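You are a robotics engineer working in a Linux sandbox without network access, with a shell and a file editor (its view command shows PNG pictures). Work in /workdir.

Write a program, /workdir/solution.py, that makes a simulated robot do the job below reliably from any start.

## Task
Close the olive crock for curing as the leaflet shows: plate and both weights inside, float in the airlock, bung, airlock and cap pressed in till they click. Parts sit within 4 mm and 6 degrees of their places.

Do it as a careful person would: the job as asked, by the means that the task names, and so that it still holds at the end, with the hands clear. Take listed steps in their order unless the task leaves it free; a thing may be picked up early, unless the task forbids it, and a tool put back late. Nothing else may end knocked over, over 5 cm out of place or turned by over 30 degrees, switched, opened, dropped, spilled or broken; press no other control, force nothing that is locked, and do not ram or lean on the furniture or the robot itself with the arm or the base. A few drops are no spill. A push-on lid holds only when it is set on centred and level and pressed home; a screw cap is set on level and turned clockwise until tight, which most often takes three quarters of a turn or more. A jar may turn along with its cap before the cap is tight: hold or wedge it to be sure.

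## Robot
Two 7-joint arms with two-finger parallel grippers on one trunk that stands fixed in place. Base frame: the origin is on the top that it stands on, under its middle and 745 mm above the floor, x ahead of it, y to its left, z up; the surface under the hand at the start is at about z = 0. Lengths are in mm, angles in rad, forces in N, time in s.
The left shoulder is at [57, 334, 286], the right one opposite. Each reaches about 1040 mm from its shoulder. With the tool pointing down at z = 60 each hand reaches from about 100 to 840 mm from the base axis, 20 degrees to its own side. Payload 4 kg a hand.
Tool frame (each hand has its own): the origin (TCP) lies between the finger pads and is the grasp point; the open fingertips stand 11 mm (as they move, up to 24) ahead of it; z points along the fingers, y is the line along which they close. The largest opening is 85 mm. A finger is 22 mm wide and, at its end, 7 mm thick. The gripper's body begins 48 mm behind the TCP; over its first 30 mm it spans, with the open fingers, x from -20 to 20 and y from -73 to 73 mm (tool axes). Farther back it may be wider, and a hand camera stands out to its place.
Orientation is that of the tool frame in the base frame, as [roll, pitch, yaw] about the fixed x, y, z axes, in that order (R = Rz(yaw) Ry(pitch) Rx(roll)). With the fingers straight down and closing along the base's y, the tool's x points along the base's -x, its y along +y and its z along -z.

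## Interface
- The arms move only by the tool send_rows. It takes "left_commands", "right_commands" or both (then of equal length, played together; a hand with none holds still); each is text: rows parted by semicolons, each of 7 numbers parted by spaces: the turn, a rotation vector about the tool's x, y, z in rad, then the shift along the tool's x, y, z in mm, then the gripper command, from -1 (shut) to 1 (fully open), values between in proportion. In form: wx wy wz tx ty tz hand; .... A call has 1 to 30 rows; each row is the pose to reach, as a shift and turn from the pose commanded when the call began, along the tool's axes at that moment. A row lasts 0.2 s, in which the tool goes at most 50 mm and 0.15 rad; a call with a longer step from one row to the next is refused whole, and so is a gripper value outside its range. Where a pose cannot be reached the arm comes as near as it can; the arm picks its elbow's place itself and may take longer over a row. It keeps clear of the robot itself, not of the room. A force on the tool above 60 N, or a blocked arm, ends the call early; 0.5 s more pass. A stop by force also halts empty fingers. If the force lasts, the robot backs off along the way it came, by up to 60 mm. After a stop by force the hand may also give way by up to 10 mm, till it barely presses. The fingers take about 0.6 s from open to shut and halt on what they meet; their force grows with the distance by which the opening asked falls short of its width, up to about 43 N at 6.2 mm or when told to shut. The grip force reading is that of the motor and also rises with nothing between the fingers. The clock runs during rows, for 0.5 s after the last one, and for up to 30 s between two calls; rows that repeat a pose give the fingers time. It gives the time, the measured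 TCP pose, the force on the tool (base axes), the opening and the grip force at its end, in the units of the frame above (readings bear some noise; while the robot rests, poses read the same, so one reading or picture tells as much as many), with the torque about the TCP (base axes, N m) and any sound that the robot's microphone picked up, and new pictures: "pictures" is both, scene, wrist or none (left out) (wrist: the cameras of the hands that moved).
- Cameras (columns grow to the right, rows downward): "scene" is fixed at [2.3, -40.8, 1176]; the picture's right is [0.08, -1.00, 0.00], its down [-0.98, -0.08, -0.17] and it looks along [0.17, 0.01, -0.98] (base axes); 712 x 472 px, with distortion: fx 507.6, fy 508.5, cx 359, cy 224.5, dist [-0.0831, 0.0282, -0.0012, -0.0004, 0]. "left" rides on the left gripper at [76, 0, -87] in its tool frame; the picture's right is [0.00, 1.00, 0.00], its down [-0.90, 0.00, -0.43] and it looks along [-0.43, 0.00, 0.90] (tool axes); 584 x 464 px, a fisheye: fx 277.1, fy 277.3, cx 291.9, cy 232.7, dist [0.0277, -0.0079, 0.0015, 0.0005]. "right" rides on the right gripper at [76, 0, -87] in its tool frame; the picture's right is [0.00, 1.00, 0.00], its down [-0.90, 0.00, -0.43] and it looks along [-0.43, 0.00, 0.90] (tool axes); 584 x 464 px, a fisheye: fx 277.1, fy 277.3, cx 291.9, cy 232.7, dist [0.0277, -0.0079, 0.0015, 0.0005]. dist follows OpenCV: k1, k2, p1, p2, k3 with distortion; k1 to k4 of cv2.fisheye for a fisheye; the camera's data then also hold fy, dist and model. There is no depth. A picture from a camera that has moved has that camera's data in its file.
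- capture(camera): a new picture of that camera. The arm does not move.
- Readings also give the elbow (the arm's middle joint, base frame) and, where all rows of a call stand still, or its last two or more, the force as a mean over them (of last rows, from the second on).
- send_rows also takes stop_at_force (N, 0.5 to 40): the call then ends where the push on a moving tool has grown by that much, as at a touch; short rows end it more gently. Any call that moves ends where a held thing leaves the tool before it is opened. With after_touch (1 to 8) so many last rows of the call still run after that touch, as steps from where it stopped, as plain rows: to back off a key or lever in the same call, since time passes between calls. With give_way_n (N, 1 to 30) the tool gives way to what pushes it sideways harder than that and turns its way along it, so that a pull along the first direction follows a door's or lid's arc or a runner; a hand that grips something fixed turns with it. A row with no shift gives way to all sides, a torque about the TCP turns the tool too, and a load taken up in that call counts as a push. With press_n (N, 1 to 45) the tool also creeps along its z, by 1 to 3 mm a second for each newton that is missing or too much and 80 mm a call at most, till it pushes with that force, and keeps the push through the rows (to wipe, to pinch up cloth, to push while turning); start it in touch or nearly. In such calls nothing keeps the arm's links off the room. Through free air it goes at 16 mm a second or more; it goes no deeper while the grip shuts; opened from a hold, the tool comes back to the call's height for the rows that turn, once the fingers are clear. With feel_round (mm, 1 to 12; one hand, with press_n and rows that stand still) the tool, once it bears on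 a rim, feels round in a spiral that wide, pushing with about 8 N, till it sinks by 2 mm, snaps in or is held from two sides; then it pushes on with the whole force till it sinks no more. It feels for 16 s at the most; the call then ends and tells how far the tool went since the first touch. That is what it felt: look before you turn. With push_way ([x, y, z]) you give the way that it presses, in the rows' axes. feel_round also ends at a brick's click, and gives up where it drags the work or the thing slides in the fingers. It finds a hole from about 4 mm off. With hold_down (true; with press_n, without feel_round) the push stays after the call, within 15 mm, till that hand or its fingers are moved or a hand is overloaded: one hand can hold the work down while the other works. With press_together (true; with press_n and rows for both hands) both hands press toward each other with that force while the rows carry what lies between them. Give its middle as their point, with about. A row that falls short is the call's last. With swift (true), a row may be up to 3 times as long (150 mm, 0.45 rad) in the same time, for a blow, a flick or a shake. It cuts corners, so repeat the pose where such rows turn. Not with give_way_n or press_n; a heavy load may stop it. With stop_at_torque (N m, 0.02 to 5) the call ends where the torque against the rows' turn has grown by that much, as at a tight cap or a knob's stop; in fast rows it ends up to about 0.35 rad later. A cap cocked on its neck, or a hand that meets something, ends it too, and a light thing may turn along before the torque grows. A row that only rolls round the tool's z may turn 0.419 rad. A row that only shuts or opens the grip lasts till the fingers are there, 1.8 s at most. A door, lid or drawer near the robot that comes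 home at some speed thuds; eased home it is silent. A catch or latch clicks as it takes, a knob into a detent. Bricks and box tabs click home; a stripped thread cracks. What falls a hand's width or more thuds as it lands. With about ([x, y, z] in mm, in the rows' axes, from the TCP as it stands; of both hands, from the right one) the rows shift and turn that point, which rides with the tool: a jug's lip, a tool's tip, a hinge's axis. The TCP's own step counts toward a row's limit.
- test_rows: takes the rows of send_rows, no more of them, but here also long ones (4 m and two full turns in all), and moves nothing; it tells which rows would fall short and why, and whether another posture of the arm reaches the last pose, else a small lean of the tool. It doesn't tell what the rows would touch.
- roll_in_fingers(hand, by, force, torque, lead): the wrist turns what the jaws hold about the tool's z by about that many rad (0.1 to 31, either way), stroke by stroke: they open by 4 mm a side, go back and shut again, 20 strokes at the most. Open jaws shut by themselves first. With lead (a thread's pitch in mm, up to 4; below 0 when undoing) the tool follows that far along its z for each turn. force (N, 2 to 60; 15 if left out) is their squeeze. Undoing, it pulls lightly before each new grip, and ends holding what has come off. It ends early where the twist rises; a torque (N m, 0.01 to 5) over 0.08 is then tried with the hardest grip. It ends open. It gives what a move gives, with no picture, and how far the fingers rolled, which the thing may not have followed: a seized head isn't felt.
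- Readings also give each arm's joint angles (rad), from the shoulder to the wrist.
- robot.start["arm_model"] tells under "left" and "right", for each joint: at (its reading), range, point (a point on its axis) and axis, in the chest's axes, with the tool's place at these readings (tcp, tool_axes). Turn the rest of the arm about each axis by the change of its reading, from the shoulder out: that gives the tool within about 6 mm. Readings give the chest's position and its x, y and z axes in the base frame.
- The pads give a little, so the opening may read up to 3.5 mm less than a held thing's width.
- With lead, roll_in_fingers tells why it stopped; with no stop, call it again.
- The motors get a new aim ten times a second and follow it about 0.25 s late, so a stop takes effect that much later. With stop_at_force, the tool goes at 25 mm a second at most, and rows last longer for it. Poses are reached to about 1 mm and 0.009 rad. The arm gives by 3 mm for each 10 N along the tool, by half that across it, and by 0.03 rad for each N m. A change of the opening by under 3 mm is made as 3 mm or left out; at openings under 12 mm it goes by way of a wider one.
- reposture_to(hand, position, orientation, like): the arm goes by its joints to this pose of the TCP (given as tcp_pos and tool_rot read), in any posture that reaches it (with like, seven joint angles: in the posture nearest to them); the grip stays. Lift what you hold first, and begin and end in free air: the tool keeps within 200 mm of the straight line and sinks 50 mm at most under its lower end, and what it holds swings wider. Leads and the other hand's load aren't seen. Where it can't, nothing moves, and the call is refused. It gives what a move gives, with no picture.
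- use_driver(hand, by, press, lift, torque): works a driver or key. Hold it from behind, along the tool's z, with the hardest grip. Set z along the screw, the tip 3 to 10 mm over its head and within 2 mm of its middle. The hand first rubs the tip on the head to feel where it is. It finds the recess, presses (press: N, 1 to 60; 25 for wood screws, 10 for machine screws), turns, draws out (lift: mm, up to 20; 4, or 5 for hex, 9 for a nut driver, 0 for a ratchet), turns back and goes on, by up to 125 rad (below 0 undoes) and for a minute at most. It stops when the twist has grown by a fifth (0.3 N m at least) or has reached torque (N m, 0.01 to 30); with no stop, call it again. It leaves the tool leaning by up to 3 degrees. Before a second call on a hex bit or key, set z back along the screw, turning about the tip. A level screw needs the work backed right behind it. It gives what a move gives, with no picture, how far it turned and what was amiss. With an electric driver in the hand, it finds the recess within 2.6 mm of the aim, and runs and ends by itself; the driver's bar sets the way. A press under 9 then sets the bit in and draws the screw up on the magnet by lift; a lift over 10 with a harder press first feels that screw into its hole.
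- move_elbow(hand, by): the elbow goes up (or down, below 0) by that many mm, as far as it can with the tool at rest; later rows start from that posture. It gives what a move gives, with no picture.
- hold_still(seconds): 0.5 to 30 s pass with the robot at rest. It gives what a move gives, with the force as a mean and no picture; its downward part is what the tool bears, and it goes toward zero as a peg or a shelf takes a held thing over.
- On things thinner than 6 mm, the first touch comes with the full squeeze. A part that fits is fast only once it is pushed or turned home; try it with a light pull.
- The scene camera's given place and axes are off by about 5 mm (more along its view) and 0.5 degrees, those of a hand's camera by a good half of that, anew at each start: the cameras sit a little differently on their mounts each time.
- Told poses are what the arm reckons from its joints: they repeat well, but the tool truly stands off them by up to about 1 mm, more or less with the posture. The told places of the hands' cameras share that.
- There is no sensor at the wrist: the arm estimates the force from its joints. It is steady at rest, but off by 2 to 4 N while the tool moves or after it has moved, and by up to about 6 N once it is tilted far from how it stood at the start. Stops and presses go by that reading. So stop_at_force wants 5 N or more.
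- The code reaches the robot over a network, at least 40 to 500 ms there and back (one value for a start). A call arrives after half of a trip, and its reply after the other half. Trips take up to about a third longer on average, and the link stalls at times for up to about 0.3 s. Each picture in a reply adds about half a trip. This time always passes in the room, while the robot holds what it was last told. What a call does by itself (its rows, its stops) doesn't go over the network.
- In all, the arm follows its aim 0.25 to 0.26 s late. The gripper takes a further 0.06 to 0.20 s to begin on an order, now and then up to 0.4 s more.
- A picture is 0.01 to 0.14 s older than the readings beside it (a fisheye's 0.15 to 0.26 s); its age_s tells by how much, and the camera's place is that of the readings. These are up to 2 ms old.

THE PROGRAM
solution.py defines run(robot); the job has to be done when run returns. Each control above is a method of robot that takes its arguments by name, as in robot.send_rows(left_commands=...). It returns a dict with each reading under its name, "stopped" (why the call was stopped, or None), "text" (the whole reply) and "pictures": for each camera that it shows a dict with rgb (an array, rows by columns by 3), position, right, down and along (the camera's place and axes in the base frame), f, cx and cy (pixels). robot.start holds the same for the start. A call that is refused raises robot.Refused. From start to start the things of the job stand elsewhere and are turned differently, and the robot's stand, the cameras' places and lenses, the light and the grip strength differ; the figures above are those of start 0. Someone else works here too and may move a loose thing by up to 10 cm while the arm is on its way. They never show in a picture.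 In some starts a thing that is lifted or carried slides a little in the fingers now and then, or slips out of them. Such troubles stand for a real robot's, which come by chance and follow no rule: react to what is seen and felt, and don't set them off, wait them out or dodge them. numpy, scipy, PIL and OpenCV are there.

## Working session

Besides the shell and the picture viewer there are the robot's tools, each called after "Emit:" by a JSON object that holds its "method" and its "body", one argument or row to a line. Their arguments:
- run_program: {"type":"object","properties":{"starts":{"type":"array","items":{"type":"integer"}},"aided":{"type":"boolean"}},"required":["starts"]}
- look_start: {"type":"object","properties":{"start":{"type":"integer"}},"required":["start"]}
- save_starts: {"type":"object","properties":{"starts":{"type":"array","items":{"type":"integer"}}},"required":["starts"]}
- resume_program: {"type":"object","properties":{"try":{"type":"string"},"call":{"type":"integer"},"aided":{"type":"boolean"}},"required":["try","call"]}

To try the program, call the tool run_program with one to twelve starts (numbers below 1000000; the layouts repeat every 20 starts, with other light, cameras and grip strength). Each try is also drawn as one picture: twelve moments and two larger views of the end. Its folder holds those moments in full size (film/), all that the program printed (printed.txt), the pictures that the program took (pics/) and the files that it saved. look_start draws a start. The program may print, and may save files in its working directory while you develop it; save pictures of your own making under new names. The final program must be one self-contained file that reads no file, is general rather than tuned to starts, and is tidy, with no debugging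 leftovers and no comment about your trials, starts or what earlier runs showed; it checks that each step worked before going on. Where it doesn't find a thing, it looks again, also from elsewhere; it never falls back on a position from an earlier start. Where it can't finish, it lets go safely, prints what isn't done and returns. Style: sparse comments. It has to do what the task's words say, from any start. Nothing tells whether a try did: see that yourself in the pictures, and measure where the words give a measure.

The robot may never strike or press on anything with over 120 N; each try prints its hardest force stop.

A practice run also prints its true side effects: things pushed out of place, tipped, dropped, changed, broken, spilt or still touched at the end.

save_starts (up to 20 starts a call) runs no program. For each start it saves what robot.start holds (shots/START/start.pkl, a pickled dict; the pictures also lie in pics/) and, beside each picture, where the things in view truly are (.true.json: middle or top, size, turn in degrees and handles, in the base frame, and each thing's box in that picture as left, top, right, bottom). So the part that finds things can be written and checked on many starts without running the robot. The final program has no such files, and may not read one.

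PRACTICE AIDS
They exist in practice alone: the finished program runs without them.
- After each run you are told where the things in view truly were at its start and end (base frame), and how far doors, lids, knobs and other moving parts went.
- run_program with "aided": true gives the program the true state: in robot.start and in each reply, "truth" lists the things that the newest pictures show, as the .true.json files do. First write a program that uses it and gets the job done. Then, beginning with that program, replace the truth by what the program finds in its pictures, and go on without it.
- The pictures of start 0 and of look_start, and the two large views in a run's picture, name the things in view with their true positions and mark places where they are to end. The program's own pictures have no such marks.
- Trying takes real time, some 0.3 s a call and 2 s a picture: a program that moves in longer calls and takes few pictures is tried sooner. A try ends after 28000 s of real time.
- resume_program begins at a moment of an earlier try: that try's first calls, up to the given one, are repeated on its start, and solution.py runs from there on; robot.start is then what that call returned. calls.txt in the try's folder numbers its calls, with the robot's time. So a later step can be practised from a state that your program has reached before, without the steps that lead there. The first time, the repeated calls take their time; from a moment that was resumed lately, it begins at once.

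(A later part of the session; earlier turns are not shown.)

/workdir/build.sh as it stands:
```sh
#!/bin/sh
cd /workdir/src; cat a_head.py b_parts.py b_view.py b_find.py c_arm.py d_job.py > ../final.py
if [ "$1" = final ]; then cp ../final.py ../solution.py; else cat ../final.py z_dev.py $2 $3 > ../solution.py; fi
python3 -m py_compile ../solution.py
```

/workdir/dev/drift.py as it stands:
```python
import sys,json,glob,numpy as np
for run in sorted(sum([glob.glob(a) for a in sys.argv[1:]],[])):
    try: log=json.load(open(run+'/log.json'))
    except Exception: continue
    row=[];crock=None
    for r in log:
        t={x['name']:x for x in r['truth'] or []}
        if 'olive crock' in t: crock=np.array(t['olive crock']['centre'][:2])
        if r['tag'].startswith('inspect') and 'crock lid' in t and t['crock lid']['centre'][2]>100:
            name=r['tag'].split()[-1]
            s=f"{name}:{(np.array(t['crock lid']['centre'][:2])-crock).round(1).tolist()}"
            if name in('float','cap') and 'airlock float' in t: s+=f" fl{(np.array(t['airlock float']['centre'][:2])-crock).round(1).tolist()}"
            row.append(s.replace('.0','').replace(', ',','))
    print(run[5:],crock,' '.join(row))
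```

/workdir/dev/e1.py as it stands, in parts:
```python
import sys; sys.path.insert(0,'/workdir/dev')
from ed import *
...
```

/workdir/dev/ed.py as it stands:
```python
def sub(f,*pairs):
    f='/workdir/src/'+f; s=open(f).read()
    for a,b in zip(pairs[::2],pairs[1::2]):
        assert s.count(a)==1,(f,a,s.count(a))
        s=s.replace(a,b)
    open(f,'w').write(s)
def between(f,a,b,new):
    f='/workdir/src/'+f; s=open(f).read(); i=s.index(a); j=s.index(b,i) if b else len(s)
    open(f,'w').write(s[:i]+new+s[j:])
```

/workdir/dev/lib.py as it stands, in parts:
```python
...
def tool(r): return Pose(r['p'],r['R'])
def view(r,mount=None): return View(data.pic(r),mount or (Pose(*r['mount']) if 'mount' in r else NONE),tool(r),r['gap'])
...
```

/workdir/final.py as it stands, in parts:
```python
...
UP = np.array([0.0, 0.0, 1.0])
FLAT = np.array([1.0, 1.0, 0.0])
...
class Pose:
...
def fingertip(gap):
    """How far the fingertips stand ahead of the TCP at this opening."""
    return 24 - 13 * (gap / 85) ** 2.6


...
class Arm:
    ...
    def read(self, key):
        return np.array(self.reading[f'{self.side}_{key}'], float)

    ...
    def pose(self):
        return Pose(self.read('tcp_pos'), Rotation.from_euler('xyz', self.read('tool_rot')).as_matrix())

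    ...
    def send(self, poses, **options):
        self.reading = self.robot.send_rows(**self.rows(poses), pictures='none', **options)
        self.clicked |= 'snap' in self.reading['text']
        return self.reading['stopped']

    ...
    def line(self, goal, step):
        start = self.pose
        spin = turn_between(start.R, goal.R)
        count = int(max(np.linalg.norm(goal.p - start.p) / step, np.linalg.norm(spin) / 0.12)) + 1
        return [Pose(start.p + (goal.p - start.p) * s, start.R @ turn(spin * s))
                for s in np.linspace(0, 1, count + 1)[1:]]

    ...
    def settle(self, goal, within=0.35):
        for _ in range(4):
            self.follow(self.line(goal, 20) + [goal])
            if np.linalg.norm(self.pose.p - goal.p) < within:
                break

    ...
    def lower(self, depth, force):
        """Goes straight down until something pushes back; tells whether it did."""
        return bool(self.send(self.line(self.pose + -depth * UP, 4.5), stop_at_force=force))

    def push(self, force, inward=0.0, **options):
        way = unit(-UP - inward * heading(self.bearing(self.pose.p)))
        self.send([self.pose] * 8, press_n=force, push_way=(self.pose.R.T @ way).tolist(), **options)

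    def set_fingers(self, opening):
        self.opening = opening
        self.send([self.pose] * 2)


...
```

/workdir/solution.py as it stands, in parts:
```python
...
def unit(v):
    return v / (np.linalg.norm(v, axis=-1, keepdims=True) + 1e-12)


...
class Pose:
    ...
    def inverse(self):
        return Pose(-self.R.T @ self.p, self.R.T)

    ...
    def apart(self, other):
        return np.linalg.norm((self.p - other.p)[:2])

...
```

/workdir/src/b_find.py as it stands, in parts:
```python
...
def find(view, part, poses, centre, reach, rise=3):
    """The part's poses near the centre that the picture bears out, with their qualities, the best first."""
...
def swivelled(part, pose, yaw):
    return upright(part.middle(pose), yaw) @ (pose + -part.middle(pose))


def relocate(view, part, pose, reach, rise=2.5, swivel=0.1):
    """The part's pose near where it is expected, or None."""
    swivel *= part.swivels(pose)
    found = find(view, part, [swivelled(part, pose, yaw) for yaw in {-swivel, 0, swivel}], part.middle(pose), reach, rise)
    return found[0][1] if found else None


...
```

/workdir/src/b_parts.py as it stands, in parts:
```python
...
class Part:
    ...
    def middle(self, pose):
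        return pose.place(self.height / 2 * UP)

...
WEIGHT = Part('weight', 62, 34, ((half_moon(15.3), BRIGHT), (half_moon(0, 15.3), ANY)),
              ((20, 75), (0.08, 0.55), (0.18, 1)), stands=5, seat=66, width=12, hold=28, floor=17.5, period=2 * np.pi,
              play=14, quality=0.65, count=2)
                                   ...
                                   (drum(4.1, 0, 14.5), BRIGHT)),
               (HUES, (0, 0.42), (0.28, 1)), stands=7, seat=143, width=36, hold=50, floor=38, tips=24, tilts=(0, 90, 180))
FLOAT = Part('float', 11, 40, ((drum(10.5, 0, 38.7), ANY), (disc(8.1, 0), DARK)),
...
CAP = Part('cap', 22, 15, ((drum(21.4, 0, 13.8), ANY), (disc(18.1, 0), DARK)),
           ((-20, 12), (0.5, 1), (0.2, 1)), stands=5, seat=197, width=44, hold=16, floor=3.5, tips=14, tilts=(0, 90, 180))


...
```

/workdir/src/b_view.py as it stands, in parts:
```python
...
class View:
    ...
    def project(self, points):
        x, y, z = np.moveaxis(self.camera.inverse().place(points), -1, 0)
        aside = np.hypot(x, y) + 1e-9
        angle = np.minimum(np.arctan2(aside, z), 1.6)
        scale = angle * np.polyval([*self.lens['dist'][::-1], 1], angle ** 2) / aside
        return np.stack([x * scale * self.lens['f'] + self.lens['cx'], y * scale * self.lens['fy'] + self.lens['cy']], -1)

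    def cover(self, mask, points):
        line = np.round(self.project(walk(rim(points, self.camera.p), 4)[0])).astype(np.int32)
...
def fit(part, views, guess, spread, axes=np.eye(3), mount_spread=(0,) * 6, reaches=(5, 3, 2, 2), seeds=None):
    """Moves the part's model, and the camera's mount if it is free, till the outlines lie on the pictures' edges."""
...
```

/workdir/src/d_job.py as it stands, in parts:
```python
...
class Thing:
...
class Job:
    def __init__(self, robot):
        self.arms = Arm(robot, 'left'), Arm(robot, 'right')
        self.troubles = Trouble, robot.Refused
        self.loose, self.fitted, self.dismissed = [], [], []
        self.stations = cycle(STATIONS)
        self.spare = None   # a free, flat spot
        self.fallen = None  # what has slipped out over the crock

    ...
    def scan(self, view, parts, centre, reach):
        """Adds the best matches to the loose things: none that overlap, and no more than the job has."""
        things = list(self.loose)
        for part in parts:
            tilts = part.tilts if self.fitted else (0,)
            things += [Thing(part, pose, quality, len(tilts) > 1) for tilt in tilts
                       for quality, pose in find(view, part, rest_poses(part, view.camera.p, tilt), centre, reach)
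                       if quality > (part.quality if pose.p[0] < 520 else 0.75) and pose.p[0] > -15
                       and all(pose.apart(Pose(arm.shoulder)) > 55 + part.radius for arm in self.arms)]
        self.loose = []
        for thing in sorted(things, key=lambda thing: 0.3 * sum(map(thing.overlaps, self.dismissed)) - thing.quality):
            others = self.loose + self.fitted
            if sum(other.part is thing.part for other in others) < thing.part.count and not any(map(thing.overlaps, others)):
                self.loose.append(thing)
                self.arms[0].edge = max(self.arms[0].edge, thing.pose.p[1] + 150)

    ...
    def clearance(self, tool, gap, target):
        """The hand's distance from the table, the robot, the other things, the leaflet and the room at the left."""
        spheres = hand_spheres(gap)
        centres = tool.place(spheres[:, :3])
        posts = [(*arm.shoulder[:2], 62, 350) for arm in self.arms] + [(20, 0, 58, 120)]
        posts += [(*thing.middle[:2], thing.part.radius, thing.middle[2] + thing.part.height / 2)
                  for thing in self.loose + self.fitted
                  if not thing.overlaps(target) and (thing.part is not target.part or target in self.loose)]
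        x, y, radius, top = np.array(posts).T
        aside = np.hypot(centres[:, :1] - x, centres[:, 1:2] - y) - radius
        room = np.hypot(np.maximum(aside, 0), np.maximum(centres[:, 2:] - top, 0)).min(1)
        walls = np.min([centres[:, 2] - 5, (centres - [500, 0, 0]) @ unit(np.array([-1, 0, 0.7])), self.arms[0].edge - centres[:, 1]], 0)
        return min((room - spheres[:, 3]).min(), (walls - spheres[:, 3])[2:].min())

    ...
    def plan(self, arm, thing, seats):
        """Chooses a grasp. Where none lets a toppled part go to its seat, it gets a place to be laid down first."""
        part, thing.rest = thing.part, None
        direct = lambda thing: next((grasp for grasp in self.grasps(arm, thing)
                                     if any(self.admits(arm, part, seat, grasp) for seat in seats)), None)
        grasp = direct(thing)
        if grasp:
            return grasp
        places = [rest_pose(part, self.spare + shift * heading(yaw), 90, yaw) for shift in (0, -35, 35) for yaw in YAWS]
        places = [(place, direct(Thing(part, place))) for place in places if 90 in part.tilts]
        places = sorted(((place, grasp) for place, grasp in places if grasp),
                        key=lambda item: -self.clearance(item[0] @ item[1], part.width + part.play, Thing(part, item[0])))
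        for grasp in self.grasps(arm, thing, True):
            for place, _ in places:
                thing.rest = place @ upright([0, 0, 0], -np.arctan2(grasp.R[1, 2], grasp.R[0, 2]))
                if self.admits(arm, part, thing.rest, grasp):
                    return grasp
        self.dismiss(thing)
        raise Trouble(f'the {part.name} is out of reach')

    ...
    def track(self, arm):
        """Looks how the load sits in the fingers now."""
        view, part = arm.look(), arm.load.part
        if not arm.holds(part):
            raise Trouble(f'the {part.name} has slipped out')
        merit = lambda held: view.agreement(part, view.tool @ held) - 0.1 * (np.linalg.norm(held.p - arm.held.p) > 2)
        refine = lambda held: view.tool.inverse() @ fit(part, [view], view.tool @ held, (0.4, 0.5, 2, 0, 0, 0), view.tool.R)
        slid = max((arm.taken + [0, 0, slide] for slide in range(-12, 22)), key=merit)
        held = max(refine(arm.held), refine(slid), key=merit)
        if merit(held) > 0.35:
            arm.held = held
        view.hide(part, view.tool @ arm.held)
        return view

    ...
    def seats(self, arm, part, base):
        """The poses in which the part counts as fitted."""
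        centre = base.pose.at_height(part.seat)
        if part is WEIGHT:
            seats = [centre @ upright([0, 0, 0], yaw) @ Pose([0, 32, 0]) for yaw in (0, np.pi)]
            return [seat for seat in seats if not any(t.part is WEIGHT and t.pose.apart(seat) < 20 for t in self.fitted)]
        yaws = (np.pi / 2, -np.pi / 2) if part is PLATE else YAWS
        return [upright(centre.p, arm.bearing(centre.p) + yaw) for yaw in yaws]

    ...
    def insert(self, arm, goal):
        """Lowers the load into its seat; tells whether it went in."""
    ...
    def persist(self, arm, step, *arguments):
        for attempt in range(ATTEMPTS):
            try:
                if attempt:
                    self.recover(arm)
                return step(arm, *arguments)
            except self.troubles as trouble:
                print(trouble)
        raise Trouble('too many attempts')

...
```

Emit:
{"method": "run_program", "body": {
  "starts": [77,78,79,80,81,82],
  "aided": true
}}

```text
start 77: the program ran to its end; ended at 576 s after 331 calls; force stops 0; side effects: none; picture: runs/027_start77/film.png
truly, at the start (base frame, mm): olive crock middle [400.0, 126.0, 58.0], turned 77.0 degrees; pressing plate middle [307.0, 543.0, 24.0], turned -58.0 degrees; half-moon weight middle [270.0, 398.0, 22.0], turned -88.0 degrees; half-moon weight middle [378.0, 401.0, 22.0], turned 92.0 degrees; crock lid middle [345.0, -153.0, 22.0], turned -90.0 degrees; airlock float middle [343.0, -303.0, 25.0], turned -90.0 degrees; rubber bung middle [90.0, -110.0, 14.0], turned 43.0 degrees; airlock body middle [440.0, -308.0, 38.0], turned -90.0 degrees; airlock cap middle [455.0, -220.0, 13.0], turned -90.0 degrees; olive crock leaflet middle [605.0,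 127.0, 133.0], turned -90.0 degrees; airlock tray middle [355.0, -208.0, 11.0], turned -90.0 degrees; weights tray middle [329.0, 472.0, 6.0], turned -88.0 degrees
truly, at the end (base frame, mm): olive crock middle [400.0, 126.0, 58.0], turned 77.0 degrees; pressing plate middle [401.0, 126.0, 81.0], turned -121.0 degrees; half-moon weight middle [430.0, 107.0, 83.0], turned -122.0 degrees; half-moon weight middle [372.0, 144.0, 83.0], turned 58.0 degrees; crock lid middle [400.0, 124.0, 125.0], turned -66.0 degrees; airlock float middle [401.0, 124.0, 180.0], turned -46.0 degrees; rubber bung middle [400.0, 124.0, 144.0], turned 21.0 degrees; airlock body middle [400.0, 124.0, 174.0], turned -36.0 degrees; airlock cap middle [400.0, 124.0, 204.0], turned -52.0 degrees; balcony door left sash middle [289.0, 741.0, 362.0], slid to 0.0 (shut 0.0, open 600.0); weights tray middle [329.0, 472.0, 6.0], turned -88.0 degrees; airlock tray middle [355.0, -208.0, 11.0], turned -90.0 degrees
truly, parts that move: balcony door left sash slides from 0 (shut) to 600 (open) mm: 0 at the start, 0 to 0 on the way, 0 at the end

start 78: the program ran to its end; ended at 535 s after 340 calls; force stops 0; side effects: none; picture: runs/027_start78/film.png
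truly, at the start (base frame, mm): olive crock middle [411.0, 131.0, 58.0], turned -90.0 degrees; pressing plate middle [307.0, 559.0, 24.0], turned -65.0 degrees; half-moon weight middle [223.0, 398.0, 22.0], turned 141.0 degrees; half-moon weight middle [362.0, 410.0, 22.0], turned 85.0 degrees; crock lid middle [345.0, -153.0, 22.0], turned -90.0 degrees; airlock float middle [343.0, -303.0, 25.0], turned -90.0 degrees; rubber bung middle [153.0, -166.0, 14.0], turned 67.0 degrees; airlock body middle [440.0, -308.0, 38.0], turned -90.0 degrees; airlock cap middle [455.0, -220.0, 13.0], turned -90.0 degrees; olive crock leaflet middle [605.0, 127.0, 133.0], turned -90.0 degrees; airlock tray middle [355.0, -208.0, 11.0], turned -90.0 degrees; weights tray middle [321.0, 486.0, 6.0], turned -95.0 degrees
truly, at the end (base frame, mm): olive crock middle [411.0, 131.0, 58.0], turned -90.0 degrees; pressing plate middle [410.0, 131.0, 81.0], turned -120.0 degrees; half-moon weight middle [441.0, 114.0, 83.0], turned -120.0 degrees; half-moon weight middle [380.0, 147.0, 83.0], turned 60.0 degrees; crock lid middle [408.0, 131.0, 125.0], turned -67.0 degrees; airlock float middle [409.0, 131.0, 180.0], turned -45.0 degrees; rubber bung middle [408.0, 131.0, 144.0], turned 60.0 degrees; airlock body middle [408.0, 131.0, 174.0], turned -38.0 degrees; airlock cap middle [408.0, 131.0, 204.0], turned -49.0 degrees; balcony door left sash middle [289.0, 741.0, 362.0], slid to 0.0 (shut 0.0, open 600.0); weights tray middle [321.0, 486.0, 6.0], turned -95.0 degrees; airlock tray middle [355.0, -208.0, 11.0], turned -90.0 degrees
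truly, parts that move: balcony door left sash slides from 0 (shut) to 600 (open) mm: 0 at the start, 0 to 0 on the way, 0 at the end

start 79: the program ran to its end; ended at 554 s after 327 calls; force stops 0; side effects: none; picture: runs/027_start79/film.png
truly, at the start (base frame, mm): olive crock middle [394.0, 156.0, 58.0], turned -13.0 degrees; pressing plate middle [309.0, 547.0, 24.0], turned -57.0 degrees; half-moon weight middle [273.0, 402.0, 22.0], turned -87.0 degrees; half-moon weight middle [382.0, 406.0, 22.0], turned 93.0 degrees; crock lid middle [345.0, -153.0, 22.0], turned -90.0 degrees; airlock float middle [343.0, -303.0, 25.0], turned -90.0 degrees; rubber bung middle [87.0, -161.0, 14.0], turned -140.0 degrees; airlock body middle [440.0, -308.0, 38.0], turned -90.0 degrees; airlock cap middle [455.0, -220.0, 13.0], turned -90.0 degrees; olive crock leaflet middle [605.0, 127.0, 133.0], turned -90.0 degrees; airlock tray middle [355.0, -208.0, 11.0], turned -90.0 degrees; weights tray middle [332.0, 476.0, 6.0], turned -87.0 degrees
truly, at the end (base frame, mm): olive crock middle [394.0, 156.0, 58.0], turned -13.0 degrees; pressing plate middle [393.0, 156.0, 81.0], turned -117.0 degrees; half-moon weight middle [423.0, 140.0, 83.0], turned -118.0 degrees; half-moon weight middle [362.0, 172.0, 83.0], turned 62.0 degrees; crock lid middle [394.0, 154.0, 125.0], turned -65.0 degrees; airlock float middle [394.0, 154.0, 180.0], turned -39.0 degrees; rubber bung middle [394.0, 154.0, 144.0], turned -159.0 degrees; airlock body middle [394.0, 154.0, 174.0], turned -35.0 degrees; airlock cap middle [394.0, 154.0, 204.0], turned -50.0 degrees; balcony door left sash middle [289.0, 741.0, 362.0], slid to 0.0 (shut 0.0, open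 600.0); weights tray middle [332.0, 476.0, 6.0], turned -87.0 degrees; airlock tray middle [355.0, -208.0, 11.0], turned -90.0 degrees
truly, parts that move: balcony door left sash slides from 0 (shut) to 600 (open) mm: 0 at the start, 0 to 0 on the way, 0 at the end

start 80: the program ran to its end; ended at 469 s after 325 calls; force stops 0; side effects: none; picture: runs/027_start80/film.png
truly, at the start (base frame, mm): olive crock middle [397.0, 109.0, 58.0], turned 21.0 degrees; pressing plate middle [321.0, 521.0, 24.0], turned -57.0 degrees; half-moon weight middle [255.0, 353.0, 22.0], turned 36.0 degrees; half-moon weight middle [394.0, 380.0, 22.0], turned 93.0 degrees; crock lid middle [344.0, -156.0, 22.0], turned -90.0 degrees; airlock float middle [340.0, -306.0, 25.0], turned -90.0 degrees; rubber bung middle [104.0, -129.0, 14.0], turned -127.0 degrees; airlock body middle [437.0, -311.0, 38.0], turned -90.0 degrees; airlock cap middle [453.0, -224.0, 13.0], turned -90.0 degrees; airlock tray middle [353.0, -211.0, 11.0], turned -90.0 degrees; olive crock leaflet middle [605.0, 127.0, 133.0], turned -90.0 degrees
truly, at the end (base frame, mm): olive crock middle [397.0, 109.0, 58.0], turned 21.0 degrees; pressing plate middle [397.0, 109.0, 81.0], turned -123.0 degrees; half-moon weight middle [427.0, 90.0, 83.0], turned -122.0 degrees; half-moon weight middle [369.0, 127.0, 83.0], turned 58.0 degrees; crock lid middle [398.0, 109.0, 125.0], turned -67.0 degrees; airlock float middle [398.0, 109.0, 180.0], turned -46.0 degrees; rubber bung middle [398.0, 109.0, 144.0], turned -148.0 degrees; airlock body middle [398.0, 109.0, 174.0], turned -38.0 degrees; airlock cap middle [398.0, 109.0, 204.0], turned -53.0 degrees; balcony door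 left sash middle [289.0, 741.0, 362.0], slid to 0.0 (shut 0.0, open 600.0); weights tray middle [344.0, 450.0, 6.0], turned -87.0 degrees; airlock tray middle [353.0, -211.0, 11.0], turned -90.0 degrees
truly, parts that move: balcony door left sash slides from 0 (shut) to 600 (open) mm: 0 at the start, 0 to 0 on the way, 0 at the end

start 81: the program ran to its end; ended at 536 s after 353 calls; force stops 0; side effects: none; picture: runs/027_start81/film.png
truly, at the start (base frame, mm): olive crock middle [375.0, 149.0, 58.0], turned 5.0 degrees; pressing plate middle [303.0, 569.0, 24.0], turned -60.0 degrees; half-moon weight middle [262.0, 425.0, 22.0], turned -90.0 degrees; half-moon weight middle [370.0, 426.0, 22.0], turned 90.0 degrees; crock lid middle [345.0, -153.0, 22.0], turned -90.0 degrees; airlock float middle [343.0, -303.0, 25.0], turned -90.0 degrees; rubber bung middle [115.0, -251.0, 14.0], turned 36.0 degrees; airlock body middle [440.0, -308.0, 38.0], turned -90.0 degrees; airlock cap middle [455.0, -220.0, 13.0], turned -90.0 degrees; olive crock leaflet middle [605.0, 127.0, 133.0], turned -90.0 degrees; airlock tray middle [355.0, -208.0, 11.0], turned -90.0 degrees
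truly, at the end (base frame, mm): olive crock middle [375.0, 149.0, 58.0], turned 5.0 degrees; pressing plate middle [375.0, 149.0, 81.0], turned -120.0 degrees; half-moon weight middle [404.0, 131.0, 83.0], turned -121.0 degrees; half-moon weight middle [345.0, 166.0, 83.0], turned 59.0 degrees; crock lid middle [374.0, 149.0, 125.0], turned -63.0 degrees; airlock float middle [375.0, 150.0, 180.0], turned -43.0 degrees; rubber bung middle [374.0, 149.0, 144.0], turned 3.0 degrees; airlock body middle [374.0, 149.0, 174.0], turned -19.0 degrees; airlock cap middle [374.0, 149.0, 204.0], turned -49.0 degrees; balcony door left sash middle [289.0, 741.0, 362.0], slid to 0.0 (shut 0.0, open 600.0); weights tray middle [323.0, 497.0, 6.0], turned -90.0 degrees; airlock tray middle [355.0, -208.0, 11.0], turned -90.0 degrees
truly, parts that move: balcony door left sash slides from 0 (shut) to 600 (open) mm: 0 at the start, 0 to 0 on the way, 0 at the end
the plate is not where it was

start 82: the program ran to its end; ended at 511 s after 347 calls; force stops 0; side effects: none; picture: runs/027_start82/film.png
truly, at the start (base frame, mm): olive crock middle [384.0, -27.0, 58.0], turned -96.0 degrees; pressing plate middle [328.0, 342.0, 24.0], turned -63.0 degrees; half-moon weight middle [283.0, 174.0, 22.0], turned -129.0 degrees; half-moon weight middle [386.0, 194.0, 22.0], turned 87.0 degrees; crock lid middle [345.0, -353.0, 22.0], turned -90.0 degrees; airlock float middle [343.0, -503.0, 25.0], turned -90.0 degrees; rubber bung middle [198.0, -483.0, 14.0], turned -32.0 degrees; airlock body middle [440.0, -508.0, 38.0], turned -90.0 degrees; airlock cap middle [455.0, -420.0, 13.0], turned -90.0 degrees; olive crock leaflet middle [605.0, -73.0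, 133.0], turned -90.0 degrees; airlock tray middle [355.0, -408.0, 11.0], turned -90.0 degrees
truly, at the end (base frame, mm): olive crock middle [384.0, -27.0, 58.0], turned -96.0 degrees; pressing plate middle [385.0, -28.0, 81.0], turned -138.0 degrees; half-moon weight middle [409.0, -54.0, 83.0], turned -138.0 degrees; half-moon weight middle [362.0, -3.0, 83.0], turned 42.0 degrees; crock lid middle [384.0, -29.0, 125.0], turned -47.0 degrees; airlock float middle [384.0, -29.0, 180.0], turned -17.0 degrees; rubber bung middle [384.0, -29.0, 144.0], turned 65.0 degrees; airlock body middle [384.0, -29.0, 174.0], turned -17.0 degrees; airlock cap middle [384.0, -29.0, 204.0], turned -29.0 degrees; balcony door left sash middle [289.0, 541.0, 362.0], slid to 0.0 (shut 0.0, open 600.0); weights tray middle [344.0, 269.0, 6.0], turned -93.0 degrees; airlock tray middle [355.0, -408.0, 11.0], turned -90.0 degrees
truly, parts that move: balcony door left sash slides from 0 (shut) to 600 (open) mm: 0 at the start, 0 to 0 on the way, 0 at the end
```

```bash
cd /workdir; python3 dev/drift.py 'runs/027_*'; for r in runs/027_*; do echo == $r; grep -B1 -A1 "heard: snap" $r/out.txt | grep -E "right|left" | cut -c1-110; grep -E "^[a-zA-Z]" $r/out.txt; done
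```

```text
027_start77 [400. 126.] lid:[0,-2] bung:[1,-2] airlock:[0,-2] float:[0,-2] fl[1,-2] cap:[0,-2] fl[1,-2]
027_start78 [411. 131.] lid:[0,0] bung:[-1,-2] airlock:[-3,0] float:[-3,0] fl[-2,0] cap:[-3,0] fl[-2,0]
027_start79 [394. 156.] lid:[0,0] bung:[0,-1] airlock:[0,-2] float:[0,-2] fl[0,-2] cap:[0,-2] fl[0,-2]
027_start80 [397. 109.] lid:[0,-1] bung:[1,0] airlock:[1,0] float:[1,0] fl[1,0] cap:[1,0] fl[1,0]
027_start81 [375. 149.] lid:[0,1] bung:[0,0] airlock:[0,0] float:[0,0] fl[0,1] cap:[-1,0] fl[0,1]
027_start82 [384. -27.] lid:[0,-1] bung:[0,-2] airlock:[0,-2] float:[0,-2] fl[0,-2] cap:[0,-2] fl[0,-2]
== runs/027_start77
   362.7 right {'press_n': 15} p=[400.5, 123.7, 182.2] F=[-0.2, -1.8, 15.0] gap=12.3 
   365.1 right {'press_n': 25} p=[399.8, 123.3, 181.3] F=[-1.9, -2.6, 25.5] gap=12.9 ['heard: snap']
   427.8 right {'press_n': 15} p=[401.4, 124.2, 230.1] F=[1.7, -1.4, 15.1] gap=24.1 
   430.2 right {'press_n': 25} p=[401.2, 124.3, 229.0] F=[0.7, -1.0, 25.3] gap=24.4 ['heard: snap']
   554.9 right {'press_n': 15} p=[400.7, 123.6, 236.6] F=[0.4, -0.6, 15.7] gap=14.3 
   557.3 right {'press_n': 25} p=[400.8, 123.2, 235.6] F=[-1.0, -2.8, 24.7] gap=14.3 ['heard: snap']
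== runs/027_start78
   343.2 right {'press_n': 25} p=[411.5, 131.6, 182.4] F=[-2.4, -4.3, 25.2] gap=13.2 
   345.5 right {'press_n': 35} p=[411.2, 131.3, 181.3] F=[-4.1, -5.5, 36.0] gap=13.2 ['heard: snap']
   406.8 right {'press_n': 25} p=[411.6, 129.8, 229.7] F=[-0.1, -0.5, 25.4] gap=24.4 
   409.6 right {'press_n': 35} p=[414.8, 127.5, 228.0] F=[0.6, -4.5, 38.9] gap=21.6 ['heard: snap']
   410.9 right  p=[413.4, 126.5, 214.5] F=[1.8, 0.2, 1.5] gap=24.8 ['stopped in row 2 (right hand): the held t
   516.9 right {'press_n': 25} p=[409.0, 131.4, 236.4] F=[-1.4, -1.0, 25.4] gap=14.8 
   519.2 right {'press_n': 35} p=[408.4, 130.9, 235.5] F=[-0.8, -4.0, 35.8] gap=14.8 ['heard: snap']
== runs/027_start79
   348.9 right {'press_n': 15} p=[394.5, 156.0, 182.4] F=[-1.1, -1.0, 14.4] gap=12.8 
   351.3 right {'press_n': 25} p=[394.0, 155.6, 181.5] F=[-2.2, -3.3, 26.2] gap=13.1 ['heard: snap']
   412.8 right {'press_n': 15} p=[395.1, 154.7, 230.1] F=[-0.4, 0.0, 15.1] gap=23.7 
   415.2 right {'press_n': 25} p=[395.0, 154.5, 229.1] F=[-1.2, -1.2, 26.0] gap=24.3 ['heard: snap']
   533.9 right {'press_n': 15} p=[395.2, 154.3, 236.7] F=[0.8, -0.3, 15.1] gap=13.4 
   536.3 right {'press_n': 25} p=[395.0, 153.8, 235.6] F=[-0.1, -2.6, 26.2] gap=14.1 ['heard: snap']
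== runs/027_start80
   293.5 right {'press_n': 15} p=[397.0, 109.2, 182.5] F=[-1.0, -2.5, 15.4] gap=12.9 
   295.6 right {'press_n': 25} p=[396.7, 108.9, 181.3] F=[1.4, -4.5, 25.8] gap=12.9 ['heard: snap']
   345.3 right {'press_n': 15} p=[397.7, 109.8, 230.1] F=[-0.6, -3.1, 15.4] gap=24.1 
   347.4 right {'press_n': 25} p=[397.3, 109.7, 229.0] F=[-0.5, -4.5, 24.6] gap=24.4 ['heard: snap']
   452.2 right {'press_n': 15} p=[397.3, 109.4, 236.7] F=[0.6, -3.0, 15.7] gap=14.1 
   454.4 right {'press_n': 25} p=[397.1, 108.9, 235.9] F=[-1.5, -5.8, 25.0] gap=14.1 ['heard: snap']
== runs/027_start81
   344.0 right {'press_n': 25} p=[374.2, 149.4, 181.1] F=[-3.0, -4.1, 26.3] gap=12.9 
   346.2 right {'press_n': 35} p=[374.2, 149.3, 180.0] F=[-4.1, -6.5, 35.8] gap=13.3 ['heard: snap']
   406.4 right {'press_n': 25} p=[375.3, 149.8, 228.4] F=[-1.8, -3.0, 26.4] gap=24.4 
   408.6 right {'press_n': 35} p=[374.7, 149.6, 227.3] F=[-2.2, -4.2, 36.2] gap=24.8 ['heard: snap']
   518.3 right {'press_n': 15} p=[373.9, 149.4, 235.0] F=[0.0, -0.1, 14.4] gap=14.8 
   520.5 right {'press_n': 25} p=[373.9, 149.2, 234.3] F=[-1.2, -1.8, 25.8] gap=14.8 ['heard: snap']
the plate is not where it was
== runs/027_start82
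   320.1 right {'press_n': 25} p=[384.7, -28.9, 182.9] F=[-2.2, -2.5, 25.3] gap=12.8 
   322.3 right {'press_n': 35} p=[384.4, -28.9, 181.9] F=[-4.1, -4.0, 35.8] gap=12.8 ['heard: snap']
   379.1 right {'press_n': 15} p=[384.2, -29.3, 230.5] F=[-0.8, -1.9, 14.8] gap=24.0 
   381.3 right {'press_n': 25} p=[383.9, -29.6, 229.5] F=[0.0, -2.4, 24.5] gap=24.3 ['heard: snap']
   493.2 right {'press_n': 15} p=[384.2, -29.1, 237.2] F=[-0.1, 0.1, 16.5] gap=14.4 
   495.4 right {'press_n': 25} p=[383.7, -29.2, 236.2] F=[-0.6, -1.3, 25.8] gap=14.4 ['heard: snap']
```

```bash
cd /workdir; grep -n "DONE airlock" runs/027_start78/out.txt; awk '$2>400 && $2<420' runs/027_start78/calls.txt; cat > src/x_press.py <<'E'


def run(robot):
    arm = Arm.__new__(Arm)
    arm.robot, arm.side, arm.reading, arm.clicked, arm.opening = robot, 'right', robot.start, False, 24
    arm.shoulder = np.array([57, -334, 286.])
    R = arm.pose.R
    for tips in (27, 24, 29):
        for off in (0, 1.5, -2.5):
            arm.opening = tips
            arm.settle(Pose(arm.pose.p * FLAT + 262 * UP, R), 2)
            t = next(t for t in robot.capture(camera='right')['truth'] if t['name'] == 'airlock body')
            c = np.array(t['centre']) * FLAT
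            goal = Pose(c + off * R[:, 1] + (205 + 10 + fingertip(tips)) * UP, R)
            arm.settle(goal, 0.6)
            arm.lower(14, 6)
            out = []
            for force in (25, 35, 45):
                arm.push(force, 0.12)
                d = R.T @ (arm.pose.p - goal.p)
                out.append(f"{force}: d={d.round(1).tolist()} g={arm.gap}")
            for _ in range(2):
                arm.send(arm.line(arm.pose + 20 * UP, 10))
            print(tips, off, c[:2], ' | '.join(out))
E
cd src; cat ../final.py x_press.py > ../solution.py
```

```text
135: 416.2 DONE airlock off [-2.4, 1.1, 0.0]
254 400.6 s send_rows
255 402.3 s send_rows
256 404.6 s send_rows
257 406.8 s send_rows
258 409.6 s send_rows
259 410.9 s send_rows
260 412.6 s send_rows
261 413.7 s send_rows
262 415.1 s send_rows
263 416.2 s send_rows
264 416.4 s capture
265 418.1 s send_rows
```

Emit:
{"method": "resume_program", "body": {
  "try": "027_start78",
  "call": 261,
  "aided": true
}}

```text
start 78: the program ran to its end; ended at 552 s after 90 calls; force stops 0; side effects: none; picture: runs/028_start78/film.png
truly, at the start (base frame, mm): olive crock middle [411.0, 131.0, 58.0], turned -90.0 degrees; pressing plate middle [307.0, 559.0, 24.0], turned -65.0 degrees; half-moon weight middle [223.0, 398.0, 22.0], turned 141.0 degrees; half-moon weight middle [362.0, 410.0, 22.0], turned 85.0 degrees; crock lid middle [345.0, -153.0, 22.0], turned -90.0 degrees; airlock float middle [343.0, -303.0, 25.0], turned -90.0 degrees; rubber bung middle [153.0, -166.0, 14.0], turned 67.0 degrees; airlock body middle [440.0, -308.0, 38.0], turned -90.0 degrees; airlock cap middle [455.0, -220.0, 13.0], turned -90.0 degrees; olive crock leaflet middle [605.0, 127.0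, 133.0], turned -90.0 degrees; airlock tray middle [355.0, -208.0, 11.0], turned -90.0 degrees; weights tray middle [321.0, 486.0, 6.0], turned -95.0 degrees
truly, at the end (base frame, mm): olive crock middle [411.0, 131.0, 58.0], turned -90.0 degrees; pressing plate middle [411.0, 131.0, 81.0], turned -120.0 degrees; half-moon weight middle [441.0, 114.0, 83.0], turned -120.0 degrees; half-moon weight middle [380.0, 148.0, 83.0], turned 60.0 degrees; crock lid middle [409.0, 130.0, 125.0], turned -68.0 degrees; airlock float middle [343.0, -303.0, 25.0], turned -90.0 degrees; rubber bung middle [409.0, 130.0, 144.0], turned 60.0 degrees; airlock body middle [409.0, 130.0, 174.0], turned -38.0 degrees; airlock cap middle [455.0, -220.0, 13.0], turned -90.0 degrees; olive crock leaflet middle [605.0, 127.0, 133.0], turned -90.0 degrees; balcony door left sash middle [289.0, 741.0, 362.0], slid to 0.0 (shut 0.0, open 600.0); weights tray middle [321.0, 486.0, 6.0], turned -95.0 degrees; airlock tray middle [355.0, -208.0, 11.0], turned -90.0 degrees
truly, parts that move: balcony door left sash slides from 0 (shut) to 600 (open) mm: 0 at the start, 0 to 0 on the way, 0 at the end
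27 0 [408. 131.] 25: d=[0.3, 0.4, 10.0] g=26.4 | 35: d=[0.6, 7.7, 12.6] g=28.1 | 45: d=[0.6, 5.3, 30.8] g=40.0
27 1.5 [408. 132.] 25: d=[-0.0, -1.0, 9.4] g=25.2 | 35: d=[-0.1, -1.0, 9.4] g=25.2 | 45: d=[-0.0, -1.0, 9.4] g=25.2
27 -2.5 [408. 131.] 25: d=[0.5, 0.6, 9.8] g=27.6 | 35: d=[0.3, 0.7, 9.6] g=25.6 | 45: d=[0.4, 0.5, 9.7] g=25.6
24 0 [408. 131.] 25: d=[-0.1, -0.3, 9.4] g=24.8 | 35: d=[-0.4, -0.6, 9.3] g=23.6 | 45: d=[-0.2, -0.6, 9.4] g=24.0
24 1.5 [408. 131.] 25: d=[0.4, -0.0, 9.6] g=23.2 | 35: d=[0.4, -0.0, 9.7] g=23.6 | 45: d=[0.4, 0.0, 9.8] g=24.0
24 -2.5 [408. 131.] 25: d=[-0.5, -0.1, 9.5] g=22.8 | 35: d=[-0.6, -0.4, 9.7] g=23.6 | 45: d=[-0.6, -0.5, 9.8] g=24.0
29 0 [408. 131.] 25: d=[0.2, -0.9, 9.5] g=27.6 | 35: d=[0.2, -0.9, 9.6] g=27.6 | 45: d=[0.2, -0.9, 9.6] g=27.6
29 1.5 [408. 130.] 25: d=[0.1, -0.4, 9.5] g=27.1 | 35: d=[0.1, -0.4, 9.5] g=27.1 | 45: d=[-0.0, -0.3, 9.6] g=27.1
29 -2.5 [409. 130.] 25: d=[0.6, 0.6, 9.5] g=27.1 | 35: d=[0.5, 0.6, 9.6] g=27.1 | 45: d=[0.2, 0.4, 9.8] g=27.1
```

```bash
cd /workdir; cat > src/x_press.py <<'E'


def run(robot):
    arm = Arm.__new__(Arm)
    arm.robot, arm.side, arm.reading, arm.clicked, arm.opening = robot, 'right', robot.start, False, 24
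    arm.shoulder = np.array([57, -334, 286.])
    R = arm.pose.R
    for off in (2, -2, 3.5, -3.5):
        for tips in (18, 21, 24, 27):
            arm.opening = 50
            arm.settle(Pose(arm.pose.p * FLAT + 262 * UP, R), 2)
            t = next(t for t in robot.capture(camera='right')['truth'] if t['name'] == 'airlock body')
            c = np.array(t['centre']) * FLAT
            arm.set_fingers(tips)
            goal = Pose(c + off * R[:, 1] + (205 + 10 + fingertip(tips)) * UP, R)
            arm.settle(goal, 0.6)
            arm.lower(14, 6)
            out = []
            for force in (25, 35, 45):
                arm.push(force, 0.12)
                d = R.T @ (arm.pose.p - goal.p)
                out.append(f"y{d[1]:.1f} z{d[2]:.1f} g{arm.gap} F{arm.read('contact_force')[2]:.0f}")
                if d[2] > 12:
                    break
            for _ in range(2):
                arm.send(arm.line(arm.pose + 20 * UP, 10))
            print(tips, off, ' | '.join(out))
E
cd src; cat ../final.py x_press.py > ../solution.py
```

```text
(no output)
```

Emit:
{"method": "resume_program", "body": {
  "try": "027_start78",
  "call": 261,
  "aided": true
}}

```text
start 78: the program ran to its end; ended at 673 s after 176 calls; force stops 0; side effects: none; picture: runs/029_start78/film.png
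truly, at the start (base frame, mm): olive crock middle [411.0, 131.0, 58.0], turned -90.0 degrees; pressing plate middle [307.0, 559.0, 24.0], turned -65.0 degrees; half-moon weight middle [223.0, 398.0, 22.0], turned 141.0 degrees; half-moon weight middle [362.0, 410.0, 22.0], turned 85.0 degrees; crock lid middle [345.0, -153.0, 22.0], turned -90.0 degrees; airlock float middle [343.0, -303.0, 25.0], turned -90.0 degrees; rubber bung middle [153.0, -166.0, 14.0], turned 67.0 degrees; airlock body middle [440.0, -308.0, 38.0], turned -90.0 degrees; airlock cap middle [455.0, -220.0, 13.0], turned -90.0 degrees; olive crock leaflet middle [605.0, 127.0, 133.0], turned -90.0 degrees; airlock tray middle [355.0, -208.0, 11.0], turned -90.0 degrees; weights tray middle [321.0, 486.0, 6.0], turned -95.0 degrees
truly, at the end (base frame, mm): olive crock middle [411.0, 132.0, 58.0], turned -90.0 degrees; crock lid middle [412.0, 129.0, 125.0], turned -67.0 degrees; airlock float middle [343.0, -303.0, 25.0], turned -90.0 degrees; rubber bung middle [412.0, 129.0, 144.0], turned 61.0 degrees; airlock body middle [412.0, 129.0, 174.0], turned -37.0 degrees; airlock cap middle [455.0, -220.0, 13.0], turned -90.0 degrees; olive crock leaflet middle [605.0, 127.0, 133.0], turned -90.0 degrees; balcony door left sash middle [289.0, 741.0, 362.0], slid to 0.0 (shut 0.0, open 600.0); weights tray middle [321.0, 486.0, 6.0], turned -95.0 degrees; airlock tray middle [355.0, -208.0, 11.0], turned -90.0 degrees
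truly, parts that move: balcony door left sash slides from 0 (shut) to 600 (open) mm: 0 at the start, 0 to 0 on the way, 0 at the end
18 2 y5.9 z10.9 g17.2 F21 | y11.0 z25.3 g26.8 F35
21 2 y0.0 z9.6 g22.1 F26 | y0.5 z9.7 g19.6 F35 | y0.5 z9.7 g19.6 F47
24 2 y-0.8 z9.8 g24.8 F26 | y-0.6 z9.7 g23.6 F37 | y-0.3 z9.8 g24.0 F46
27 2 y-0.2 z9.5 g24.8 F26 | y-0.2 z9.6 g24.8 F36 | y-0.5 z9.4 g24.8 F46
18 -2 y-0.1 z9.6 g18.8 F25 | y-0.3 z9.7 g16.1 F36 | y-0.3 z9.8 g16.1 F46
21 -2 y-0.1 z9.8 g21.6 F26 | y-0.2 z9.5 g19.9 F37 | y-0.2 z9.5 g19.9 F45
24 -2 y0.4 z9.4 g22.1 F26 | y0.4 z9.5 g22.1 F36 | y0.4 z9.5 g22.1 F46
27 -2 y-0.8 z10.1 g26.4 F26 | y-1.0 z10.9 g30.4 F32 | y-3.3 z10.4 g21.1 F47
18 3.5 y0.2 z9.9 g18.8 F26 | y9.9 z28.2 g28.1 F26
21 3.5 y0.5 z9.9 g21.6 F26 | y1.2 z9.9 g18.4 F35 | y2.1 z37.5 g46.0 F43
24 3.5 y-0.0 z9.9 g22.1 F25 | y0.1 z9.9 g22.1 F36 | y0.1 z10.0 g22.1 F46
27 3.5 y-0.3 z10.0 g28.1 F25 | y-0.6 z9.7 g25.6 F36 | y-0.5 z9.6 g25.6 F46
18 -3.5 y-11.6 z15.4 g21.6 F18
21 -3.5 y-0.1 z9.6 g21.6 F25 | y-0.3 z9.7 g19.2 F36 | y-0.4 z9.8 g19.2 F47
24 -3.5 y-0.2 z9.7 g24.8 F25 | y-0.2 z9.5 g23.2 F37 | y-4.0 z9.6 g24.8 F1
27 -3.5 y0.5 z9.5 g25.2 F25 | y0.2 z9.6 g25.2 F36 | y0.2 z9.6 g25.2 F46
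```

```bash
cd /workdir; cat runs/0[12]*/out.txt | grep -o "'[^']*snap[^']*'" | sort | uniq -c; cat runs/0[12]*/out.txt | grep -o "'heard[^']*'" | sort | uniq -c; cat runs/0[12]*/out.txt | grep -o "stopped in row [0-9]* ([a-z]* hand): [^;'(]*" | sed 's/.*hand): //' | cut -c1-110| sort | uniq -c; grep -l Traceback runs/0[12]*/out.txt; awk 'length>120{print FILENAME":"FNR": "length}' src/[a-d]_*.py
```

```text
    120 'heard: snap'
    120 'heard: snap'
      5 'heard: thud'
     30 it sank and bears again, or is held from two sides
     22 the arm was blocked 
    496 the force on the tool changed by as much as was asked
      3 the force on the tool passed its limit at 60 N 
      2 the force on the tool passed its limit at 69 N 
      2 the force on the tool passed its limit at 70 N 
      2 the force on the tool passed its limit at 74 N 
     47 the held thing left the tool
src/b_find.py:71: 122
src/b_parts.py:84: 122
src/b_parts.py:88: 122
src/b_view.py:59: 122
src/d_job.py:93: 125
src/d_job.py:188: 137
src/d_job.py:253: 122
src/d_job.py:295: 124
src/d_job.py:316: 121
```

```bash
cd /workdir; cat > dev/e2.py <<'E'
import sys; sys.path.insert(0,'/workdir/dev')
from ed import *
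sub('b_parts.py',
'''stands=7, seat=143, width=36, hold=50, floor=38, tips=24, tilts=(0, 90, 180))''',
'''stands=7, seat=143, width=36, hold=50, floor=38, tips=25,
               tilts=(0, 90, 180))''',
'''stands=5, seat=197, width=44, hold=16, floor=3.5, tips=14, tilts=(0, 90, 180))''',
'''stands=5, seat=197, width=44, hold=16, floor=3.5, tips=14,
           tilts=(0, 90, 180))''')
sub('b_view.py',
'''        return np.stack([x * scale * self.lens['f'] + self.lens['cx'], y * scale * self.lens['fy'] + self.lens['cy']], -1)
''','''        return np.stack([x * scale * self.lens['f'] + self.lens['cx'],
                         y * scale * self.lens['fy'] + self.lens['cy']], -1)
''')
sub('b_find.py',
'''    found = find(view, part, [swivelled(part, pose, yaw) for yaw in {-swivel, 0, swivel}], part.middle(pose), reach, rise)
''','''    poses = [swivelled(part, pose, yaw) for yaw in {-swivel, 0, swivel}]
    found = find(view, part, poses, part.middle(pose), reach, rise)
''')
sub('d_job.py',
'''            if sum(other.part is thing.part for other in others) < thing.part.count and not any(map(thing.overlaps, others)):
''','''            wanted = sum(other.part is thing.part for other in others) < thing.part.count
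            if wanted and not any(map(thing.overlaps, others)):
''',
'''        walls = np.min([centres[:, 2] - 5, (centres - [500, 0, 0]) @ unit(np.array([-1, 0, 0.7])), self.arms[0].edge - centres[:, 1]], 0)
''','''        leaflet = (centres - [500, 0, 0]) @ unit(np.array([-1, 0, 0.7]))
        walls = np.min([centres[:, 2] - 5, leaflet, self.arms[0].edge - centres[:, 1]], 0)
''',
'''        places = sorted(((place, grasp) for place, grasp in places if grasp),
                        key=lambda item: -self.clearance(item[0] @ item[1], part.width + part.play, Thing(part, item[0])))
''','''        room = lambda place, grasp: self.clearance(place @ grasp, part.width + part.play, Thing(part, place))
        places = sorted(((place, grasp) for place, grasp in places if grasp), key=lambda item: -room(*item))
''',
'''        refine = lambda held: view.tool.inverse() @ fit(part, [view], view.tool @ held, (0.4, 0.5, 2, 0, 0, 0), view.tool.R)
''','''        spread = 0.4, 0.5, 2, 0, 0, 0
        refine = lambda held: view.tool.inverse() @ fit(part, [view], view.tool @ held, spread, view.tool.R)
''',
'''            return [seat for seat in seats if not any(t.part is WEIGHT and t.pose.apart(seat) < 20 for t in self.fitted)]
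''','''            taken = [thing.pose for thing in self.fitted if thing.part is WEIGHT]
            return [seat for seat in seats if all(seat.apart(pose) > 20 for pose in taken)]
''',
'''                print(trouble)
''','''                print(f'Trying again: {trouble}')
''',
'''self.troubles = Trouble, robot.Refused''','''self.troubles = Trouble, robot.Refused''')
E
python3 dev/e2.py; ./build.sh final; awk 'length>120{print FILENAME":"FNR": "length}' solution.py; python3 -m pyflakes solution.py 2>&1 | head; wc solution.py; grep -n "#" solution.py | cut -c1-140; grep -n "open(\|import " solution.py
```

```text
python3.13: No module named pyflakes
 1076  6297 52152 solution.py
104:    pieces: tuple       # convex point sets, each with its shade against what surrounds it
105:    colour: tuple       # ranges of hue, saturation and value
106:    stands: float = 0   # usual height of the foot when loose
107:    seat: float = 0     # height of the foot when fitted
108:    width: float = 0    # between the fingers
109:    hold: float = 0     # height at which the fingers take it
110:    floor: float = 0    # height that the fingertips keep above
111:    period: float = 0   # turn after which it looks the same; 0 if round
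112:    tips: float = 0     # opening at which the fingertips press it till it clicks
113:    squeeze: float = 0  # opening asked for while it is held
114:    play: float = 22    # how much wider than the part the fingers open round it
115:    quality: float = 0.5  # that a match needs in a survey
117:    tilts: tuple = (0,)  # at which it can come to rest, in degrees
415:        self.edge = abs(self.shoulder[1]) + 120  # the room is known to be free up to this y
580:    doubtful: bool = False  # it may have toppled and hasn't had a close look yet
581:    view: View = None       # the picture in which it was measured in its seat
582:    rest: Pose = None       # where it is to be laid down for a better grasp
583:    bumps: tuple = ()       # closing lines with which the fingers came down on something
584:    tries: int = 0          # how often the hand has gone for it
585:    balks: int = 0          # how often it has not gone in with this grasp
622:        self.spare = None   # a free, flat spot
623:        self.fallen = None  # what has slipped out over the crock
934:        if part is FLOAT:   # the fingers don't fit into the airlock, so the float sinks the rest of the way
962:                arm.push(force, 0.12)   # the loaded arm yields outward, which would drag the lid along
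978:        if arm.clicked or seen and part is FLOAT:   # held by its seat, so it is the lid that has slid a little
987:            if part is FLOAT and thing.pose.apart(base.pose) < 6:   # it has dropped into its seat
1039:        if arm.load.balks and part in (FLOAT, CAP) and part.swivels(pose):   # lying, their two ends look much alike
2:from contextlib import suppress
3:from dataclasses import dataclass, replace
4:from itertools import cycle, product
6:import cv2
7:import numpy as np
8:from scipy.spatial.transform import Rotation
```

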